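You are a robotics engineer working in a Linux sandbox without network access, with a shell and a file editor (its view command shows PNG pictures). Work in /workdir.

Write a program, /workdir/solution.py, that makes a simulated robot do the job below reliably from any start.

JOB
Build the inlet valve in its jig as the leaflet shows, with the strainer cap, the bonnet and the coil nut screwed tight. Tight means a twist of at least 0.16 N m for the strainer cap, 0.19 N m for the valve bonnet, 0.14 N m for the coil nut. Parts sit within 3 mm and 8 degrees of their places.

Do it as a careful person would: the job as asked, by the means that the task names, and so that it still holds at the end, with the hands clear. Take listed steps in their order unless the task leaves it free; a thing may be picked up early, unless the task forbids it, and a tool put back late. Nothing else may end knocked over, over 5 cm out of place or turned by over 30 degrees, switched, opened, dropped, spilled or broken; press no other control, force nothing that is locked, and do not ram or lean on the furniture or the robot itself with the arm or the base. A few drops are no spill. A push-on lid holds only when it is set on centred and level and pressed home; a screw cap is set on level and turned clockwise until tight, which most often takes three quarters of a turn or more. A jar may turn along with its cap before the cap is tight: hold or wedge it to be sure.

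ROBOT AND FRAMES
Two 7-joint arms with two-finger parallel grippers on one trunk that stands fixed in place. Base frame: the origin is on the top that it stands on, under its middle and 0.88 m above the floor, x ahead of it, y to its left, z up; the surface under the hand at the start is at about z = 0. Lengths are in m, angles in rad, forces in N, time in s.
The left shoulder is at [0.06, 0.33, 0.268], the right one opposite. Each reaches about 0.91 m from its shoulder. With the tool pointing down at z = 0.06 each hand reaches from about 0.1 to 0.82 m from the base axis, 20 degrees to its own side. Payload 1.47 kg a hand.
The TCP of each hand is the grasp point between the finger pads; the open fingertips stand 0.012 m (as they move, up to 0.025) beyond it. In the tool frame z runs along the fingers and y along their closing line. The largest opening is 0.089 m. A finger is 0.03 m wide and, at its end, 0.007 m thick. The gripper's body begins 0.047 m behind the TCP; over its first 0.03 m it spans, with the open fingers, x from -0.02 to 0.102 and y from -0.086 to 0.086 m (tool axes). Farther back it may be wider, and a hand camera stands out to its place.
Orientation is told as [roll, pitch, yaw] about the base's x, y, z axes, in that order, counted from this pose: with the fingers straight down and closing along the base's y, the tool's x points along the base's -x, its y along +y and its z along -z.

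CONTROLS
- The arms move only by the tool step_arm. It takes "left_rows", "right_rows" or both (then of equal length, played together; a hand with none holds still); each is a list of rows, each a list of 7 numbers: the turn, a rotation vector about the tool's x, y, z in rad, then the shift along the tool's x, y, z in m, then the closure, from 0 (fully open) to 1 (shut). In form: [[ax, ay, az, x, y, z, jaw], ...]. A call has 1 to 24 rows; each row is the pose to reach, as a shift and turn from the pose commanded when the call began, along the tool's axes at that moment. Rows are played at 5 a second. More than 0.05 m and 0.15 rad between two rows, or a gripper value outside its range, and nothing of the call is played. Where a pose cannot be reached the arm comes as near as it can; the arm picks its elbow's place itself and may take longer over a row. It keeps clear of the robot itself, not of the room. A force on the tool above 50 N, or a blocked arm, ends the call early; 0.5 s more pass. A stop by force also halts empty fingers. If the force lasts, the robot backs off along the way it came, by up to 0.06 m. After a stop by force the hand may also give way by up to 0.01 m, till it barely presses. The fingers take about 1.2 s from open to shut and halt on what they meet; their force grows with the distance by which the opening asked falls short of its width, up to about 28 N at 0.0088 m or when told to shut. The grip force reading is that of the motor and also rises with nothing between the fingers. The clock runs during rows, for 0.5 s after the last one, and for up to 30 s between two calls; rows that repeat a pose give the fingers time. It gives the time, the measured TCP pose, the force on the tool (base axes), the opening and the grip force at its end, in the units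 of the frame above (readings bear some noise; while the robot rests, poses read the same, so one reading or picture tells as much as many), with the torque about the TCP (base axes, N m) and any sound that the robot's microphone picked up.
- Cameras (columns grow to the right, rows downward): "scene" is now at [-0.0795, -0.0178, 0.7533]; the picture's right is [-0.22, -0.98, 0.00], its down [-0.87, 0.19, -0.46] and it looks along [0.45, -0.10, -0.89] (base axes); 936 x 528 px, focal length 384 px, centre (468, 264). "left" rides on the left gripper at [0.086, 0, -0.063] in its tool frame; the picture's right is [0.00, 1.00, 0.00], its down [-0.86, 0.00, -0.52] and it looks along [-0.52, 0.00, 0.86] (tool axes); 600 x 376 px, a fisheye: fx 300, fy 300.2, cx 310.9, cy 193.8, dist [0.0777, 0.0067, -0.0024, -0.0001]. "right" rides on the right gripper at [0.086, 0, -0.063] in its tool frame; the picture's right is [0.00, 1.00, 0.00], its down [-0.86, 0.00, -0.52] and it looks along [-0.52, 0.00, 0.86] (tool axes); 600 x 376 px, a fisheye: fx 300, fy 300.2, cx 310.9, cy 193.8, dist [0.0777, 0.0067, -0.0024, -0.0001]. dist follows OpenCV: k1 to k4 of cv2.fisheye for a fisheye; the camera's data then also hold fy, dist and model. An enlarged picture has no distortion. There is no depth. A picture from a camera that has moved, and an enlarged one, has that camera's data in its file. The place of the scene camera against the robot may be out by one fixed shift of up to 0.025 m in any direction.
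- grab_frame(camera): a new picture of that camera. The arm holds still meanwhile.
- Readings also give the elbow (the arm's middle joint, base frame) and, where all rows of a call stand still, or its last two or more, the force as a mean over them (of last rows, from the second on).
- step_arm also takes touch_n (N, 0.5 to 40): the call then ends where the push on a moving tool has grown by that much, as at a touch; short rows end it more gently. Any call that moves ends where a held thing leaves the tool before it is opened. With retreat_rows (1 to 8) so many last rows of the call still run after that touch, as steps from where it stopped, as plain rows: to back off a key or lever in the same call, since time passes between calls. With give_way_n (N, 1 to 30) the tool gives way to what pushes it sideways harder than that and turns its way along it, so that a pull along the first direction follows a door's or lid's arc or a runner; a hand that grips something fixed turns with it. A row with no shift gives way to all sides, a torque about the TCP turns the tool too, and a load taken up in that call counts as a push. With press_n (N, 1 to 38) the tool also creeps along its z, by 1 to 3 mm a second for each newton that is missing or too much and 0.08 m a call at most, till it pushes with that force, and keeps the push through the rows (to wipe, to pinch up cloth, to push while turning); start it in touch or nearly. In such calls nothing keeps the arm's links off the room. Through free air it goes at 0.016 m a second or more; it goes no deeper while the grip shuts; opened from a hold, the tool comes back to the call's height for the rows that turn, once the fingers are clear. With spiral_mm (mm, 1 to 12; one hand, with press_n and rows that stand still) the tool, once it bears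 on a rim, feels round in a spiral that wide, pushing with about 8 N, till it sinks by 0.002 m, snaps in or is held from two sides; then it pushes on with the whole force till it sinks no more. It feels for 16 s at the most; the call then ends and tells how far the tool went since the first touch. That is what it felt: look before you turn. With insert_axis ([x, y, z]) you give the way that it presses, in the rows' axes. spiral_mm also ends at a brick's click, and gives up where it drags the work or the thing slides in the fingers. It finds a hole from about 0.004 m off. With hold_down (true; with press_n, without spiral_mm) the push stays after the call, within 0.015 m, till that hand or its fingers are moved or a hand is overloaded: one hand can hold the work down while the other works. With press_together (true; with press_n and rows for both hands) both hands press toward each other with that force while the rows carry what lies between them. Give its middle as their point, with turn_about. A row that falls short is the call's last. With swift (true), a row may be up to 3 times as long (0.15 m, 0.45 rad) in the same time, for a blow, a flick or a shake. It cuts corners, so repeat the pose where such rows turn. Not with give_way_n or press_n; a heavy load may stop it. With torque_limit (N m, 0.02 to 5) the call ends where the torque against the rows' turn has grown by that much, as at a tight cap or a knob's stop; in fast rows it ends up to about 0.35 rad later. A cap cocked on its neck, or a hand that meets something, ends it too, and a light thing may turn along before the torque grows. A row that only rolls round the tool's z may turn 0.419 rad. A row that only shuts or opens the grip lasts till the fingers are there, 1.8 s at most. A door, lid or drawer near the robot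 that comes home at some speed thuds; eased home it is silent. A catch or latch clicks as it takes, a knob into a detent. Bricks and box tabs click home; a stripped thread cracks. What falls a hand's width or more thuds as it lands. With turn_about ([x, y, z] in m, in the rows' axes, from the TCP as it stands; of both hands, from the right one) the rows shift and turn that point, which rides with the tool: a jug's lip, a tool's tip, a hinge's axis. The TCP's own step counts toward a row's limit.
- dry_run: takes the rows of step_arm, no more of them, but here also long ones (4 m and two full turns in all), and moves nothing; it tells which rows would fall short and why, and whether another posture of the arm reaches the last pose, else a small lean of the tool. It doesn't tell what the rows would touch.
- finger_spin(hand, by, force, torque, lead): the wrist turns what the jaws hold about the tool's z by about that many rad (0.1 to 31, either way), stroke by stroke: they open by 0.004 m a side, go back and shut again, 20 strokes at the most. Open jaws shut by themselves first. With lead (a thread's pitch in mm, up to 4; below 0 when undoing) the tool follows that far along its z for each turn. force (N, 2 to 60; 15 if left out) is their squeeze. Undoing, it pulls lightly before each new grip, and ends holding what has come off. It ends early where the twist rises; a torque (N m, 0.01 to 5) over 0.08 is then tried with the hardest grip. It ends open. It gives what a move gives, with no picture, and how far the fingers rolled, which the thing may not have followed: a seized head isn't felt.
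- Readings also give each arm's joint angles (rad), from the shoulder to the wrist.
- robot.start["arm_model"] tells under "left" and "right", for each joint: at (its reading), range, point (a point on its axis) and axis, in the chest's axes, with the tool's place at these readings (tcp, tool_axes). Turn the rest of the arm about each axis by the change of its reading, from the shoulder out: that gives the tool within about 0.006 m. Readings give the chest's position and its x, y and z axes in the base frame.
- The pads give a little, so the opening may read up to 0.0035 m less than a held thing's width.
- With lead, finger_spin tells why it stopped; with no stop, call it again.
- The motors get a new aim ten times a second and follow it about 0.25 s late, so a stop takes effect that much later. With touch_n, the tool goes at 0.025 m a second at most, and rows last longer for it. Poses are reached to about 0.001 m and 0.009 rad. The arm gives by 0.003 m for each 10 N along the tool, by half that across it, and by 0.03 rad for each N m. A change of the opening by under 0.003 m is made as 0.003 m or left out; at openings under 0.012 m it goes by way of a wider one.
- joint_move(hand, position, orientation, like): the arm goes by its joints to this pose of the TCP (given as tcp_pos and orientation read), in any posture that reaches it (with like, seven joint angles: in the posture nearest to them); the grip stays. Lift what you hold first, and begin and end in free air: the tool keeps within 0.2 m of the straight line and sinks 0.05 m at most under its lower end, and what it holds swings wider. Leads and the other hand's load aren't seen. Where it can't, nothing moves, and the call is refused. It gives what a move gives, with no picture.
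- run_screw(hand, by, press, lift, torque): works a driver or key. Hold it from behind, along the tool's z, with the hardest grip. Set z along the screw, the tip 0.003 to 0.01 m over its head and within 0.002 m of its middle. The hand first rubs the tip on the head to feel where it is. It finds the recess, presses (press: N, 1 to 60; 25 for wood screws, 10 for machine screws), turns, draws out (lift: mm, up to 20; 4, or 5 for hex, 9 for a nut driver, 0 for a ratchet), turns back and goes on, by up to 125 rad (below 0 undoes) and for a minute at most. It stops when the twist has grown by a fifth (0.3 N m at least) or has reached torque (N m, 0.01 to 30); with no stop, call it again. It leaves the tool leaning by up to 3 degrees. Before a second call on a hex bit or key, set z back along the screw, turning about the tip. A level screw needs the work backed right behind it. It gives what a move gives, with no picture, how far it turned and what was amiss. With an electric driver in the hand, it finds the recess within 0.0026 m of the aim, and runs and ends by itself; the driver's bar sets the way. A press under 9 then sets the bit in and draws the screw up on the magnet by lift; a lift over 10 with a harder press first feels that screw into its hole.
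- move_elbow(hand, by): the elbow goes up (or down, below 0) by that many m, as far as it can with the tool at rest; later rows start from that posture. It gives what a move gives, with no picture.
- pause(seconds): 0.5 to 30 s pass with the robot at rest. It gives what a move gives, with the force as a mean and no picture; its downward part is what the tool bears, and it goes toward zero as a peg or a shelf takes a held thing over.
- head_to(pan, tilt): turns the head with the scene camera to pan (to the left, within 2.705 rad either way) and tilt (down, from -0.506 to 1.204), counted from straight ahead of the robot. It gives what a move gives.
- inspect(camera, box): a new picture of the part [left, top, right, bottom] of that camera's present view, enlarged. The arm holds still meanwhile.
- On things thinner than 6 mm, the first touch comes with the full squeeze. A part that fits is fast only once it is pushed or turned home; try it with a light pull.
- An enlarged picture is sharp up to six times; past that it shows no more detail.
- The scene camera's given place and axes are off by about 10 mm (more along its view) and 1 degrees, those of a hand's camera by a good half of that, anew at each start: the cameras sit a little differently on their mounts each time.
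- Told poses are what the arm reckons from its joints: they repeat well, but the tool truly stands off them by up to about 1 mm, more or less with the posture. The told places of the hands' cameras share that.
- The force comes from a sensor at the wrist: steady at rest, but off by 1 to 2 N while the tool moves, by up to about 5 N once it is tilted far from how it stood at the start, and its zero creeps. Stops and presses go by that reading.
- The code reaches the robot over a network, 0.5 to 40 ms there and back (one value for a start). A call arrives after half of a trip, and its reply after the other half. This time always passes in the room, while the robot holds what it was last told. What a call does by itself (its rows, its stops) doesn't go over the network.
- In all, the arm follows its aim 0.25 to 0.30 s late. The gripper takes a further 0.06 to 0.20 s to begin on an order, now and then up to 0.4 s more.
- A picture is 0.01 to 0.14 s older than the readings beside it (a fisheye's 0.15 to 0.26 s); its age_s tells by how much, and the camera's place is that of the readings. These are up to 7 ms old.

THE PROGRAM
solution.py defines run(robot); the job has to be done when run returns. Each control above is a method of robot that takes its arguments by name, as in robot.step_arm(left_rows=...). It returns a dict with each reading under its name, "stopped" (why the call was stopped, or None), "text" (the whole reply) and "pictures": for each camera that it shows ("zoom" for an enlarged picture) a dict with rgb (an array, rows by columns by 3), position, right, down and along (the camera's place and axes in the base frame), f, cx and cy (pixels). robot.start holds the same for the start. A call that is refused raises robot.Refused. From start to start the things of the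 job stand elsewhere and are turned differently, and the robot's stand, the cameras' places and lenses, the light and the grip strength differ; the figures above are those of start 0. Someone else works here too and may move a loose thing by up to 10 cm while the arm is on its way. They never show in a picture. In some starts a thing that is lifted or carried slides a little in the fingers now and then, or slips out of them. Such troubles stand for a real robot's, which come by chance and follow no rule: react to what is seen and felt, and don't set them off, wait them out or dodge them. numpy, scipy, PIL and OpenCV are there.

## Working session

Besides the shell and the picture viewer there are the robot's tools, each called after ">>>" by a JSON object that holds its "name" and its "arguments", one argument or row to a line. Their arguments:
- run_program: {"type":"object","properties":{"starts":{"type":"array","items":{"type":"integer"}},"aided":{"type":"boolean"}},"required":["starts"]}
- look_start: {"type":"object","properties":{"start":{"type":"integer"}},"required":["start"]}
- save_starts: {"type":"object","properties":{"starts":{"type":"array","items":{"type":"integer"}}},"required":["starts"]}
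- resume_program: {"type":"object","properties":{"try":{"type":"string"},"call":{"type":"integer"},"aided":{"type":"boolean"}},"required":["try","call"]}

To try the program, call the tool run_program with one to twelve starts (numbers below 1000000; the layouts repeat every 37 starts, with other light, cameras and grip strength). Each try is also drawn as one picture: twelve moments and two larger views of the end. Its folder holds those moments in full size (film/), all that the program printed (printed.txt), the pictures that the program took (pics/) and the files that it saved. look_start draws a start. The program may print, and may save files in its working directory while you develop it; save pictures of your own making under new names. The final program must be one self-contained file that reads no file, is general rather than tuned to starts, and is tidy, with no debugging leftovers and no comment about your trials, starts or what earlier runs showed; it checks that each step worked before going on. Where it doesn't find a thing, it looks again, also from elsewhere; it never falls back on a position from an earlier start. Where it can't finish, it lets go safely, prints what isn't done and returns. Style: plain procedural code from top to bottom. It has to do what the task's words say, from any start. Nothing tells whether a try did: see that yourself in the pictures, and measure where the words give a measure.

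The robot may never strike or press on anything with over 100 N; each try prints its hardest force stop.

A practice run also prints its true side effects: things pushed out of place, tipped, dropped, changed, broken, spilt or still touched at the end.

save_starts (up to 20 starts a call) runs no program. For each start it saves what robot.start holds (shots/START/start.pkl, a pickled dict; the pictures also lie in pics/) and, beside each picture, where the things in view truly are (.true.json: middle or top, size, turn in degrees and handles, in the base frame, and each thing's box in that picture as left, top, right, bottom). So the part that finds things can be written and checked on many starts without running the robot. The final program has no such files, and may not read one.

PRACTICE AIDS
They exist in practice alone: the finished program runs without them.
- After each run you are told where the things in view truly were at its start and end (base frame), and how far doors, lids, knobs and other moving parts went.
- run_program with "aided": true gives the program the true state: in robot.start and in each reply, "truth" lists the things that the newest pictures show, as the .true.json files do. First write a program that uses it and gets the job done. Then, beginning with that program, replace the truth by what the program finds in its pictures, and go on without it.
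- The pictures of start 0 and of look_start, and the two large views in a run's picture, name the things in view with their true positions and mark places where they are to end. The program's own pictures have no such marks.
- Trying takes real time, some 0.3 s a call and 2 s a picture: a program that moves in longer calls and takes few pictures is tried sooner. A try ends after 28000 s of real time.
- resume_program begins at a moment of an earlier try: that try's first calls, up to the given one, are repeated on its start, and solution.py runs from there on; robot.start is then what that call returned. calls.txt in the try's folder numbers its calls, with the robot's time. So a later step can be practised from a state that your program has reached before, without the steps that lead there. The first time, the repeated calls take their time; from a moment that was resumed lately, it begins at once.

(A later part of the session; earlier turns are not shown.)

```bash
cd /workdir; wc -l src/*.py; cat src/10_head.py src/20_parts.py src/30_room.py
```

```text
   94 src/10_head.py
  165 src/20_parts.py
  176 src/30_room.py
  243 src/40_arm.py
  127 src/50_sight.py
   76 src/52_fit.py
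   94 src/55_bench.py
  181 src/60_search.py
  340 src/70_handling.py
  317 src/80_assembly.py
 1813 total
"""Builds the inlet valve in its jig, part by part, in the order of the leaflet.

All parts are bodies of revolution. They are found and measured by fitting their outlines to
pictures of the hand cameras, stood upright on the kit board where they lie or lean, taken from
above and put into their seats by feel. Poses are 4 x 4 matrices, lengths are in metres.
"""
from types import SimpleNamespace

import cv2
import numpy as np
from scipy.optimize import least_squares
from scipy.spatial.transform import Rotation

MM = 0.001
DEG = np.pi / 180
UP = np.array([0.0, 0.0, 1.0])
HANDS = ("right", "left")

cell = SimpleNamespace()  # what is known of the robot and the bench; filled in by run()


class Trouble(Exception):
    """A step didn't work; the text says what was seen or felt."""


# ---------------------------------------------------------------- frames

def turn(vector):
    """Rotation matrices of rotation vectors."""
    vector = np.asarray(vector, float)
    return Rotation.from_rotvec(vector.reshape(-1, 3)).as_matrix().reshape(vector.shape + (3,))


def turn_vector(axes):
    """Rotation vectors of rotation matrices."""
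    return Rotation.from_matrix(axes.reshape(-1, 3, 3)).as_rotvec().reshape(axes.shape[:-1])


def frame(place=(0, 0, 0), axes=np.eye(3)):
    """Poses from places and axes."""
    place = np.asarray(place, float)
    pose = np.zeros(np.broadcast_shapes(place.shape[:-1], axes.shape[:-2]) + (4, 4))
    pose[..., :3, :3], pose[..., :3, 3], pose[..., 3, 3] = axes, place, 1
    return pose


def spin(angle):
    """Poses turned about z."""
    return frame(axes=turn(np.multiply.outer(angle, UP)))


def nudge(step):
    """The pose of a shift (first three numbers) and a rotation vector (last three)."""
    return frame(step[..., :3], turn(step[..., 3:6]))


def inverse(pose):
    return np.linalg.inv(pose)


def carry(pose, points):
    """Points (n x 3) as they lie once their frame is at each of the poses."""
    return points @ np.swapaxes(pose[..., :3, :3], -1, -2) + pose[..., None, :3, 3]


def raised(pose, height):
    return frame(np.multiply.outer(height, UP)) @ pose


def length(vector):
    return np.linalg.norm(vector, axis=-1)


def unit(vector):
    return vector / (length(vector)[..., None] + 1e-12)


def along(place, axis):
    """The pose at a place whose z runs along an axis, by the least turn from upright."""
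    axis = unit(np.asarray(axis, float))
    hinge = unit(np.cross(UP, axis) + [1e-9, 0, 0])
    return frame(place, turn(hinge * np.arccos(np.clip(axis[..., 2:], -1, 1))))


def tilt(pose):
    """The angle between a pose's z and the vertical."""
    return np.arccos(np.clip(pose[..., 2, 2], -1, 1))


def between(start, end, shares):
    """Poses on the straight way from one pose to another."""
    step = inverse(start) @ end
    return start @ nudge(np.multiply.outer(shares, np.r_[step[:3, 3], turn_vector(step[:3, :3])]))



# ---------------------------------------------------------------- parts

# Colour of each finish and its spread, as logarithms of red/green, blue/green and brightness
# against the wood of the kit board.
FINISHES = {
    "brass": ((0.06, -0.40, -0.20), (0.12, 0.14, 0.80)),
    "steel": ((-0.10, 0.17, -0.10), (0.10, 0.18, 0.90)),
    "white": ((-0.13, 0.22, 0.30), (0.07, 0.10, 0.35)),
    "black": ((-0.14, 0.26, -1.15), (0.08, 0.14, 0.40)),
    "red": ((0.48, 0.15, -0.80), (0.14, 0.12, 0.50)),
    "blue": ((-0.50, 0.68, -0.45), (0.15, 0.15, 0.50)),
}


def polar(radius, angle, height):
    return np.stack(np.broadcast_arrays(radius * np.cos(angle), radius * np.sin(angle), height), -1)


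def revolved(section, grips=(), rests=(), marks=(), ribs=(), spacing=2.0):
    """A body of revolution as sample points about its middle, from measures in mm above its foot.

    section: the corners of its half cross-section, anticlockwise: radius, height and, where it
    changes, the finish from there on. grips: radius and heights of the stretches that may be
    gripped. rests: tilts in degrees at which it rests other than upright. marks: straight edges that
    tell how it is turned. ribs: radius and height of further circular edges.
    """
    corners = np.array([corner[:2] for corner in section], float)
    half = corners[:, 1].max() / 2
    corners[:, 1] -= half
    size = np.hypot(corners[:, 0].max(), half)
    edges, flanks, skin = [], [], []
    for radius, height in np.r_[corners, np.reshape(ribs, (-1, 2)) - [0, half]]:
        angles = np.linspace(0, 2 * np.pi, int(2 * np.pi * radius / spacing), endpoint=False)
        edges += zip(polar(radius, angles, height), polar(1, angles + np.pi / 2, 0))
    plain = len(edges)
    for start, end in np.reshape(marks, (-1, 2, 3)) - half * UP:
        edges += [(start + share * (end - start), unit(end - start)) for share in np.linspace(0.1, 0.9, 5)]
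    for corner, start, end in zip(section, corners, np.roll(corners, -1, 0)):
        if len(corner) > 2:
            finish = list(FINISHES).index(corner[2])
        width, normal = length(end - start), unit(end - start)[::-1] * [1, -1]
        count = round(width / spacing) if abs(normal[0]) > 0.2 and start[0] + end[0] else 0
        flanks += [(*(start + (end - start) * (step + 0.5) / count), *normal) for step in range(count)]
        count = int(np.pi * (start[0] + end[0]) * width / (2 * spacing) ** 2)
        skin += [(*(start + (end - start) * (step + 0.5) / count), *normal, 2.4 * step, finish)
                 for step in range(count)]
    inside = np.zeros((1600, 600), np.uint8)
    cv2.fillPoly(inside, [np.int32(corners * 10 + [0, 800])], 1)
    return SimpleNamespace(
        corners=corners * MM, half=half * MM, radius=corners[:, 0].max() * MM, spacing=spacing * MM,
        inside=cv2.erode(inside, np.ones((5, 5))), edges=np.array(edges) * [[MM], [1]],
        flanks=np.array(flanks) * [MM, MM, 1, 1], skin=np.array(skin) * [MM, MM, 1, 1, 1, 1],
        grips=(np.reshape(grips, (-1, 3)) - [0, half, half]) * MM, rests=np.array(rests) * DEG, marks=len(edges) - plain,
        size=size * MM, pixel=size * MM / (28 if len(ribs) else 15))


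def sheet(*corners, patches=()):
    """A flat thing as points on the straight edges between its corners, and on patches of a finish."""
    edges = [(np.add(start, share * np.subtract(end, start)), unit(np.subtract(end, start)))
             for start, end in zip(corners, corners[1:])
             for share in np.arange(0.005, 1, 0.01 / length(np.subtract(end, start)))]
    skin = [(np.hypot(x, y), z, 0, 1, np.arctan2(y, x), list(FINISHES).index(finish)) for x, y, z, finish in patches]
    return SimpleNamespace(edges=np.array(edges), flanks=np.zeros((0, 4)), skin=np.reshape(skin, (-1, 6)),
                           radius=0, half=0, spacing=1, inside=np.zeros((1, 1)))


BOARD = sheet((0.14, 0.24, 0), (-0.14, 0.24, 0), (-0.14, -0.24, 0), (0.14, -0.24, 0), (0.14, 0.24, 0))
LEAFLET = sheet((0.02, 0.21, 0.055), (0, 0.21, 0), (0, -0.21, 0), (0.02, -0.21, 0.055),
                patches=[(x, y, z, finish) for y in np.linspace(-0.2, 0.2, 21)
                         for x, z, finish in ((0.003, 0.008, "white"), (-0.012, 0, "black"))])

TERMINAL_EDGES = [((x, y * side, 23.2), (to_x, to_y * side, 23.2)) for side in (-1, 1)
                  for x, y, to_x, to_y in ((21.5, 3, 29, 3), (29, 3, 29, 9), (20, 9, 29, 9))]
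LABEL_EDGES = [polar(21.2, np.array(angles) * DEG, np.array(heights)) for angles, heights in
               [((start, start + 20), (height, height)) for start in range(130, 230, 20) for height in (7, 27.3)]
               + [((angle, angle), (7, 27.3)) for angle in (130, 230)]]

PARTS = {
    "mesh strainer": revolved(
        [(0, 0, "white"), (6.65, 0), (7.6, 1), (7.6, 4), (7.1, 4, "steel"), (7.1, 32, "white"), (7.6, 32),
         (7.6, 35), (6.65, 36), (0, 36)],
        grips=[(7.6, 0, 36)], rests=[90], spacing=1.5),
    "strainer cap": revolved(
        [(11.8, 0, "brass"), (15.8, 0), (15.8, 22.7), (14.4, 24), (0, 24), (0, 21), (11.8, 21)],
        grips=[(16, 0, 24)], rests=[90, 180]),
    "valve diaphragm": revolved(
        [(0, 0, "red"), (15, 0), (16, 1), (16, 3.6), (15.6, 4), (9.2, 4, "white"), (9.2, 19.6), (8.8, 20),
         (7.8, 20), (6.8, 19), (6.8, 4, "red"), (0, 4)],
        grips=[(9.2, 4, 20), (16, 0, 4)], rests=[113, 180]),
    "valve plunger": revolved(
        [(0, 0, "steel"), (5.5, 0), (6.5, 1), (6.5, 33.5), (6, 34), (3.5, 34), (3.5, 41), (2.5, 42), (0, 42)],
        grips=[(6.5, 0, 34), (3.5, 34, 42)], rests=[90], spacing=1.2),
    "plunger spring": revolved(
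        [(4.6, 0, "steel"), (5.9, 0), (5.9, 16), (4.6, 16)],
        grips=[(6, 0, 16)], rests=[90], ribs=[(5.9, height) for height in np.arange(1.6, 15, 1.6)], spacing=1.2),
    "valve bonnet": revolved(
        [(21, 0, "brass"), (24.7, 0), (24.7, 21.1), (24, 22), (9, 22, "steel"), (9, 56.8), (8, 57.8), (4, 57.8),
         (4, 69), (3, 71), (0, 71), (0, 55, "black"), (7, 55), (7, 20, "brass"), (9, 18), (20.3, 18), (20.3, 0.7)],
        grips=[(25, 0, 22), (9, 22, 58), (4, 58, 71)], rests=[113], spacing=2.5),
    "solenoid coil": revolved(
        [(10, 0, "black"), (19.6, 0), (21, 1.4), (21, 34.6), (19.6, 36), (10, 36), (9.6, 35.5), (9.6, 0.5)],
        grips=[(21, 0, 36)], rests=[90, 180], marks=TERMINAL_EDGES + LABEL_EDGES, spacing=2.5),
    "coil nut": revolved(
        [(4.3, 0, "blue"), (8, 0), (8, 4), (13.8, 4), (13.8, 13.2), (13.1, 14), (4.3, 14)],
        grips=[(14, 4, 14), (8, 0, 4)], rests=[90, 180], spacing=1.5),
    "large port": revolved(
        [(0, 23, "brass"), (0, 0), (24, 0), (24, 27.4), (23.4, 28), (20, 28), (20, 34.4), (19.4, 35), (17.7, 35),
         (16.8, 33.8), (16.8, 23)],
        grips=[(24, 0, 28), (20, 28, 35)]),
    "small port": revolved(
        [(0, 10, "brass"), (0, 0), (15, 0), (15, 27.4), (14.4, 28), (11.2, 28), (11.2, 34.4), (10.6, 35),
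         (9.2, 35), (8.4, 34), (8.4, 10)],
        grips=[(15, 0, 28), (11.2, 28, 35)], spacing=1.5),
}


def within(part, points):
    """Which points lie inside a part; all in its own axes."""
    x, y, z = np.moveaxis(points, -1, 0)
    return part.inside[np.int32(z * 1e4 + 800).clip(0, 1599), np.int32(np.hypot(x, y) * 1e4).clip(0, 599)] > 0


def unhidden(part, points, eyes):
    """Which points of a part aren't hidden by the part itself; all in its own axes."""
    reach = np.arange(0.8 * MM, 2 * max(part.radius, part.half), 0.7 * part.spacing, dtype=np.float32)
    lines = np.float32(points)[..., None] + np.float32(unit(eyes - points))[..., None] * reach
    return ~within(part, np.swapaxes(lines, -1, -2)).any(-1)


def unscreened(points, view):
    """Which points aren't hidden behind the board's edge, or behind the parts that screen a view."""
    eye = view.pose[:3, 3]
    sunk = (BOARD_TOP - points[..., 2:]).clip(0)
    clear = (sunk[..., 0] < 2 * MM) | (ground(points + (eye - points) * sunk / (eye - points)[..., 2:]) == 0)
    for part, pose in view.screens:
        clear &= unhidden(part, carry(inverse(pose), points), carry(inverse(pose), eye[None]))
    return clear


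def outline(part, poses, view):
    """Points on the edges of a part as seen in a view: points, directions and which are in sight."""
    eyes = carry(inverse(poses), view.pose[None, :3, 3])
    radius, height, out, up = np.tile(part.flanks, (2, 1)).T
    cosine = (radius - (eyes[..., 2] - height) * up / out) / (length(eyes[..., :2]) + 1e-9)
    angle = np.arctan2(eyes[..., 1], eyes[..., 0])
    angle = angle + np.arccos(cosine.clip(-1, 1)) * np.repeat([1, -1], len(part.flanks))
    fixed = np.broadcast_to(part.edges, poses.shape[:-2] + part.edges.shape)
    points = np.concatenate([polar(radius, angle, height), fixed[..., 0, :]], -2)
    ways = np.concatenate([polar(-up, angle, out), fixed[..., 1, :]], -2)
    seen = unhidden(part, points, eyes)
    seen[..., :len(radius)] &= np.abs(cosine) < 1
    points = carry(poses, points)
    return points, ways @ np.swapaxes(poses[..., :3, :3], -1, -2), seen & (not part.half or unscreened(points, view))


def surface(part, poses, view):
    """Points on the faces of a part, and how squarely each is seen in a view."""
    eyes = carry(inverse(poses), view.pose[None, :3, 3])
    radius, height, out, up, angle, _ = part.skin.T
    points = polar(radius, angle, height)
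    facing = (polar(out, angle, up) * unit(eyes - points)).sum(-1).clip(0) * unhidden(part, points, eyes)
    points = carry(poses, points)
    return points, facing * (not part.half or unscreened(points, view))

# ---------------------------------------------------------------- solids and clearance

BOARD_HALF = np.array([0.14, 0.24])
BOARD_TOP = 0.012

# Fixed things, as spans of x, y and z from the middle of the kit board.
FLOORS = [
    (-0.140, 0.140, -0.240, 0.240, -0.050, 0.012),  # kit board
    (-1.000, 1.000, -1.500, 1.500, -0.050, 0.000),  # bench
]
JIG = [
    (-0.047, -0.023, -0.078, 0.079, 0.000, 0.039),  # pipe of the valve body
    (-0.067, -0.003, -0.041, 0.020, 0.000, 0.023),  # rails beside it
    (-0.063, -0.007, -0.087, -0.056, 0.000, 0.031),  # blocks at its ends
    (-0.063, -0.007, 0.056, 0.088, 0.000, 0.031),
]
FURNITURE = [
    (-0.112, 0.160, 0.283, 0.640, 0.050, 0.110),  # carton
    (-0.112, 0.300, 0.390, 0.640, 0.000, 0.060),  # frame under the carton
    (0.021, 0.082, -0.450, -0.285, 0.193, 0.470),  # control box
    (0.035, 0.200, -0.470, -0.385, 0.470, 0.530),  # its cable
    (0.002, 0.030, -0.430, -0.303, 0.222, 0.385),  # its knobs
    (0.030, 0.100, -0.395, -0.325, 0.000, 0.200),  # its post
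    (-0.062, 0.450, -0.312, -0.290, 0.030, 0.056),  # water pipe
    (0.015, 0.045, -0.315, -0.285, 0.000, 0.062),  # its clamp
    (-0.075, -0.025, -0.480, -0.300, 0.000, 0.072),  # water valve
    (-0.135, -0.050, -0.367, -0.343, 0.055, 0.076),  # its lever
    (-0.045, 0.450, -0.900, -0.465, 0.000, 0.700),  # humidifier
    (-0.092, -0.040, -0.535, -0.500, 0.190, 0.370),  # its handle
]

# Balls on the forearm, from the wrist: share of the way to the elbow, shifts along the axes of the
# forearm, the elbow and the wrist, and radius.
FOREARM = np.array([
    (0, 0, 0, 0.03, 0.05), (0, 0, 0, -0.01, 0.05), (0, 0, 0, -0.05, 0.05), (0, -0.05, 0, -0.048, 0.05),
    (0, -0.10, 0, -0.032, 0.052), (0, -0.14, 0, -0.005, 0.054), (0, -0.19, 0, 0, 0.054), (0, -0.25, 0, 0, 0.058),
    (0, -0.26, -0.055, 0, 0.058), (1, 0, -0.05, 0, 0.07), (1, 0, 0.02, 0, 0.07)])

HOLDERS = [(-0.060, 0.190, 0.012, 0.022), (0.081, 0.041, 0.012, 0.022), (0.082, -0.029, 0.004, 0.022)]


def block(pose, half, rounded=False):
    """A box, or a cylinder along z, as one row: inverse pose, half sizes, kind."""
    return np.r_[inverse(pose)[:3].ravel(), half, rounded]


def span_block(pose, span):
    low, high = np.array(span[::2]), np.array(span[1::2])
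    return block(pose @ frame((low + high) / 2), (high - low) / 2)


def rod(start, end, radius):
    start, end = np.asarray(start, float), np.asarray(end, float)
    return block(along((start + end) / 2, end - start), [radius, radius, length(end - start) / 2], True)


def gaps(balls, solids):
    """The least distance from each set of balls (... x n x 4) to each solid."""
    solids = np.asarray(solids, np.float32)
    if balls.ndim > 2 and len(balls) > 1 and balls.size * len(solids) > 4e5:
        return np.concatenate([gaps(half, solids) for half in np.array_split(balls, 2)])
    to_solid = solids[:, :12].reshape(-1, 4)
    points = balls[..., :3].astype(np.float32)
    local = np.abs(points @ to_solid[:, :3].T + to_solid[:, 3])
    x, y, z = local[..., 0::3], local[..., 1::3], local[..., 2::3] - solids[:, 14]
    rounded = solids[:, 15] > 0
    x, y = np.where(rounded, np.hypot(x, y), x) - solids[:, 12], np.where(rounded, -1, y - solids[:, 13])
    outside = np.sqrt(np.maximum(x, 0) ** 2 + np.maximum(y, 0) ** 2 + np.maximum(z, 0) ** 2)
    inside = np.minimum(np.maximum(np.maximum(x, y), z), 0)
    return (outside + inside - balls[..., 3:]).min(-2)


def dots(points):
    """Points as balls of no size."""
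    return np.insert(points, 3, 0, -1)


def carry_balls(pose, balls):
    points = carry(pose, balls[:, :3])
    return np.concatenate([points, np.broadcast_to(balls[:, 3:], points.shape[:-1] + (1,))], -1)


def fingertip(opening):
    """How far the fingertips stand beyond the TCP."""
    return np.sqrt(0.055 ** 2 - (opening / 2 - 0.0089) ** 2) - 0.0296


def finger_balls(opening):
    """Points on the two fingers, in tool axes."""
    layers = [(back, out) for back in (0, 3, 7, 11, 15, 20, 25, 30, 35, 41) for out in (0, 7 if back < 11 else 14)]
    return np.array([(x * MM, side * (opening / 2 + out * MM), fingertip(opening) - back * MM, 0)
                     for side in (-1, 1) for back, out in layers
                     for x in np.linspace(-15, 15, 9 if back == 0 else 3)])


def hand_balls(opening):
    """Balls that cover the hand behind its fingers, with room to spare, in tool axes."""
    y, z = opening / 2 / MM, fingertip(opening) / MM
    knuckles = [(x, side * (y + out), z - back, 13) for side in (-1, 1) for x in (-6, 6)
                for out, back in ((10, 46), (23, 59), (37, 72), (24, 90))]
    body = [(x, y, -58, 15) for x in (-14, 0, 14) for y in (-40, -20, 0, 20, 40)]
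    body += [(0, y, z, 36) for y in (-24, 0, 24) for z in (-90, -122)]
    body += [(-45, y, z, 17) for y in (-7, 7) for z in (-95, -112)]
    camera = [(92, 0, -72, 26), (70, 0, -95, 16), (50, 0, -112, 16)]
    wrist = [(0, 0, -160, 54), (0, 0, -190, 48), (0, 0, -225, 48), (0, 0, -255, 50)]
    return np.array(knuckles + body + camera + wrist) * MM


def padded_hand(opening):
    """Balls that cover the fingers and the hand, with the room that they need in free air."""
    return np.r_[finger_balls(opening)[::4] + [0, 0, 0, 6 * MM], hand_balls(opening)]


def link_balls(points, axes):
    """Balls that cover the wrist joint, forearm and elbow, from the joints' points and axes."""
    axes = axes * axes[..., :1, 2:]  # one arm is the mirror image of the other
    basis = np.stack([points[..., 3, :] - points[..., 5, :], axes[..., 4, :], axes[..., 3, :], axes[..., 5, :]], -2)
    centres = points[..., 5:6, :] + FOREARM[:, :4] @ basis
    return np.concatenate([centres, np.broadcast_to(FOREARM[:, 4:], centres.shape[:-1] + (1,))], -1)


def part_solids(name, pose):
    solids = [block(pose @ frame((low + high) / 2 * UP), [radius, radius, (high - low) / 2], True)
              for radius, low, high in PARTS[name].grips]
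    return solids + [span_block(pose, np.array([19, 29, -9, 9, 4, 6]) * MM)] * bool(PARTS[name].marks)


def part_balls(part):
    """Points on the edges and faces of a part."""
    return dots(np.r_[part.edges[::5, 0], polar(part.skin[::4, 0], part.skin[::4, 4], part.skin[::4, 1])])


def body_solids():
    """The mast, the columns that the arms stand on and the shoulders, with the room that the robot keeps from them."""
    solids = [rod((0, 0, 0), (0, 0, 0.8), 0.06)]
    for hand in HANDS:
        shoulder = np.add(cell.robot.start["arm_model"][hand]["point"][0], cell.robot.start["chest position"])
        solids += [rod(shoulder * [1, 1, 0], shoulder, 0.083), rod(shoulder - 0.07 * UP, shoulder + 0.06 * UP, 0.08)]
    return solids


def waiting_arm_solids(hand):
    """An arm that waits while the other one works."""
    pose, points, axes = chain(hand, cell.parked[hand])
    return [rod(points[1] - 0.11 * axes[1], points[1] + 0.11 * axes[1], 0.07), rod(points[0], points[2], 0.08),
            rod(points[2], points[5], 0.12), rod(points[5], points[6], 0.09),
            span_block(pose, (-0.06, 0.11, -0.09, 0.09, -0.3, 0.025))]


def room_solids():
    """The fixed things around the board, and the leaflet; for what isn't found yet, the space it may be in."""
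    if cell.board is None:
        return [span_block(frame(), (0.1, 1.0, -1.0, 0.7, 0, 0.24))]
    solids = [span_block(cell.board, span) for span in FLOORS + JIG + FURNITURE]
    solids += [rod(*carry(cell.board, np.array([[x, y, 0], [x, y, top]])), radius)
               for x, y, radius, top in HOLDERS]
    if cell.leaflet is None:
        return solids + [span_block(cell.board, (0.15, 0.6, -0.4, 0.4, 0, 0.27))]
    lean = frame(axes=turn([0, 20 * DEG, 0]))
    return solids + [span_block(cell.leaflet @ lean, (0, 0.05, -0.22, 0.22, 0, 0.29))]


def obstacles(hand, skip=()):
    """All that a hand has to keep clear of, less the named parts."""
    solids = room_solids() + body_solids() + waiting_arm_solids(other_hand(hand))
    for name, pose in cell.poses.items():
        if name not in skip:
            solids += part_solids(name, pose)
    return np.array(solids)


def airspace(hand):
    """The obstacles for moves through free air, with the layer in which loose parts may lie unseen."""
    return np.vstack([obstacles(hand), span_block(frame(), (-1, 1, -1.5, 1.5, 0, 0.058))])
```

```bash
cd /workdir; cat src/60_search.py
```

```text
# ---------------------------------------------------------------- finding the parts

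TILES = [(-0.095, -0.175, 0), (0.095, -0.175, 0), (0.095, 0, 0), (0.095, 0.175, 0), (-0.095, 0.175, 0), (-0.095, 0, 0)]
BOARD_LABEL = (-0.136, -0.123, -0.06, 0.06, 0, 0.012)
PLAINEST_FIRST = ("coil nut", "valve diaphragm", "valve bonnet", "solenoid coil", "strainer cap", "mesh strainer",
                  "valve plunger", "plunger spring")


def ring_of_axes(tilts, step):
    """Directions at the given tilts, about a step apart."""
    return np.array([polar(np.sin(lean), yaw, np.cos(lean)) for lean in tilts
                     for yaw in np.linspace(0, 2 * np.pi, int(2 * np.pi * np.sin(lean) / step) + 1, endpoint=False)])


def ground(places):
    """The height of the board or the bench at places."""
    local = carry(inverse(cell.board), np.reshape(places, (-1, 3))).reshape(np.shape(places))
    return BOARD_TOP * (np.abs(local[..., :2]) < BOARD_HALF).all(-1)


def depth_below(part, poses):
    """How far the lowest point of a part is below its middle."""
    lean = tilt(poses)[..., None]
    return (part.corners[:, 0] * np.sin(lean) - part.corners[:, 1] * np.cos(lean)).max(-1)


def scored(part, poses, views):
    """How well the views bear out each pose."""
    return np.mean([likeness(part, poses, view) for view in views], 0).T @ [1, COLOUR_WEIGHT]


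def turned_to_marks(part, pose, views):
    """The pose turned about its axis, and if need be over, to where the part's marks are seen."""
    marks = SimpleNamespace(**{**vars(part), "edges": part.edges[-part.marks:], "flanks": part.flanks[:0]})
    poses = pose @ frame(axes=turn([[0, 0, 0], [np.pi, 0, 0]]))[:, None] @ spin(np.arange(0, 360, 3) * DEG)
    poses = poses.reshape(-1, 4, 4)
    return poses[(scored(marks, poses, views) + 0.05 * poses[:, 2, 2]).argmax()]


def unlikely(part, poses, support):
    """A penalty for poses that reach into the valve, the board or the bench, or that lack their support."""
    balls = carry_balls(poses, part_balls(part))
    room = gaps(balls, [span_block(cell.board, span) for span in FLOORS])
    misfit = {"floor": np.abs(room.min(-1)), "edge": np.abs(room).sum(-1), "jig": -room.min(-1)}[support]
    buried = sum(within(PARTS[name], carry(inverse(cell.poses[name]), balls[..., :3])).mean(-1) for name in cell.fitted)
    return 0.05 * (support != "floor") + 0.05 * (misfit / MM - 1.5).clip(0, 6) + 2 * buried


def fit_loose(part, shots, place, reach):
    """Poses in which a part may rest or lean near a place, fitted to pictures, and their scores; the best first."""
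    coarse, middling, fine = ([study(shot, pixel) for shot in shots]
                              for pixel in (part.pixel, part.size / 30, part.size / 50))
    floors = np.unique(ground(place + polar(part.size + reach / 2, COMPASS, 0)))
    kinds = [(ring_of_axes([lean], 10 * DEG), floor, "floor") for lean in np.r_[0, part.rests] for floor in floors]
    askew = ring_of_axes(np.arange(15, 170, 15) * DEG, 15 * DEG)
    if len(floors) > 1:
        kinds.append((askew, 0, "edge"))
    if gaps(dots(place[None]), valve_solids()).min() < part.size + 5 * MM:
        kinds += [(askew, floor, "jig") for floor in np.arange(BOARD_TOP, 0.056, 6 * MM)]
    found, scores, sightline = [], [], coarse[0].pose[:3, 3] - place
    for axes, floor, support in kinds:
        if support == "jig" and max(scores) > 0.85:
            break
        freedom = leeway([5 * MM, 5 * MM, FIXED], [FIXED, FIXED, 5 * DEG]) if support == "floor" else leeway(2 * MM, 5 * DEG)
        poses = along(place * [1, 1, 0], axes)
        poses = raised(poses, floor + depth_below(part, poses))
        if support == "jig":
            poses[:, :2, 3] += np.outer(poses[:, 2, 3] - place[2], sightline[:2] / sightline[2])
        poses, matches = slide(part, poses, coarse, int(reach / coarse[0].pixel))
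        poses = poses[np.argsort(-matches)[:8]]
        poses = np.r_[refine(part, poses, coarse, freedom), slide(part, poses, middling, 6)[0]]
        if part.marks:
            poses = turned_to_marks(part, poses[scored(part, poses, middling).argmax()], middling)[None]
        for views in (middling, fine):
            poses = refine(part, poses, views, freedom)
        found += list(poses)
        scores += list(scored(part, poses, fine) - unlikely(part, poses, support))
    ranks = np.argsort(scores)[::-1]
    return np.array(found)[ranks], np.array(scores)[ranks]


def valve_solids():
    """The jig and the valve, as far as it is built."""
    solids = [solid for name in cell.fitted for solid in part_solids(name, cell.poses[name])]
    return solids + [span_block(cell.board, span) for span in JIG]


def clutter(name):
    """What stands on the board and the bench besides a part and the valve."""
    solids = room_solids()[len(FLOORS + JIG):] + body_solids()
    others = [other for other in cell.poses if other != name and other not in cell.fitted]
    return solids + [solid for other in others for solid in part_solids(other, cell.poses[other])]


def likely_places(part, shot, solids):
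    """Places in a picture that have a part's colours and edges of all directions, and how much so."""
    view = study(shot, max(part.radius / 12, 0.6 * MM))
    eye, side = view.pose[:3, 3], len(view.tensor)

    def places(pixels, height):
        ways = rays(view, pixels)
        return eye + ways * (height - eye[2]) / ways[..., 2:]

    grid = places(np.stack(np.meshgrid(*[(np.arange(80) + 0.5) * side / 80] * 2), -1), BOARD_TOP)[..., None, :]
    lines = dots(grid + unit(eye - grid) * np.r_[0, np.geomspace(0.008, 0.25, 10)][:, None])
    weight = np.where(gaps(lines, [span_block(cell.board, BOARD_LABEL)])[..., 0] > 2 * MM, 1, 0.4)
    weight = cv2.resize(np.float32(weight * (gaps(lines, solids).min(-1) > 3 * MM)), (side, side))
    for finger in carry(shot.tool, finger_balls(WIDEST)[:, :3] * [1.2, 1, 1]).reshape(2, -1, 3):
        hull = cv2.convexHull(np.int32(project(view, finger)))
        cv2.polylines(cv2.fillConvexPoly(weight, hull, 0), [hull], True, 0, side // 30)
    colour = view.maps[2 + np.unique(part.skin[:, 5]).astype(int)].max(0) * view.foreign
    layers = np.dstack([*view.maps[:2], np.hypot(*view.maps[:2]), colour]) * weight[..., None]
    blur = cv2.GaussianBlur(layers, (0, 0), 0.7 * part.radius / view.pixel, borderType=cv2.BORDER_CONSTANT)
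    interest = (blur[..., 2] - 0.7 * np.hypot(blur[..., 0], blur[..., 1])) * blur[..., 3]
    pixels = np.argwhere((interest == cv2.dilate(interest, np.ones((25, 25)))) & (interest > 0.02))
    return zip(interest[tuple(pixels.T)], places(pixels[:, ::-1], BOARD_TOP + 0.5 * part.size))


def spot(part, tiles, solids):
    """Places beside the solids where pictures seem to show a part: clear cases as they come, then doubtful ones."""
    suspects, doubtful = [], []
    for _, place in sorted((row for tile in tiles for row in likely_places(part, tile, solids)), key=lambda row: -row[0]):
        if len(suspects) < 9 and all(length(place - other) > 1.2 * part.size for other in suspects):
            suspects.append(place)
            tile = min(tiles, key=lambda tile: length(tile.target - place))
            poses, scores = fit_loose(part, [tile], place, 0.8 * part.size + 5 * MM)
            if scores[0] > 0.75:
                yield poses[0, :3, 3]
            elif scores[0] > 0.45:
                doubtful.append((scores[0], poses[0, :3, 3]))
    yield from [place for _, place in sorted(doubtful, key=lambda row: -row[0])[:4]]


def survey(sweep):
    """Pictures that cover the board and the bench around it; each sweep is from another side."""
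    side = UP + polar(0.4 * (sweep > 0), 2.1 * sweep, 0)
    places = carry(cell.board, np.array(TILES) * (1 + 0.1 * sweep))
    tiles = [look_at(cell.hand, place, 0.135, 0.36, side) for place in places]
    return [tile for tile in tiles if tile]


def look_round(place, radius, count):
    """Close pictures of a place from different sides, one at a time."""
    eyes = []
    for _ in range(count):
        for hand in (cell.hand, other_hand(cell.hand))[:1 if eyes else 2]:
            take_turn(hand)
            aside = (tool(hand) @ cell.mount[hand])[:3, 3] - place
            shot = look_at(hand, place, radius, 0.17, polar(0.5, np.arctan2(aside[1], aside[0]), 0.86), eyes)
            if shot:
                eyes.append((shot.tool @ cell.mount[hand])[:3, 3])
                yield shot
                break


def measure(name, place):
    """Measures how a part lies near a place; tells whether it is there."""
    part, shots, scores = PARTS[name], [], [0]
    cell.poses.pop(name, None)
    for shot in look_round(place, 1.5 * part.size + 0.015, 3):
        shots.append(shot)
        poses, scores = fit_loose(part, shots, place, 0.6 * part.size + 0.01)
        if scores[0] < 0.55:
            break
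    if scores[0] > 0.68:
        cell.poses[name] = poses[0]
    return name in cell.poses


def find(name, tiles=None):
    """Finds a loose part: where it was last seen, or else anywhere on the bench or the valve."""
    if name in cell.poses and measure(name, cell.poses[name][:3, 3]):
        return
    for sweep in range(4):
        tiles = tiles if tiles and not sweep else survey(sweep)
        for solids in (clutter(name) + valve_solids(), clutter(name)):
            if any(measure(name, place) for place in spot(PARTS[name], tiles, solids)):
                return
    raise Trouble(f"the {name} isn't in sight")
```

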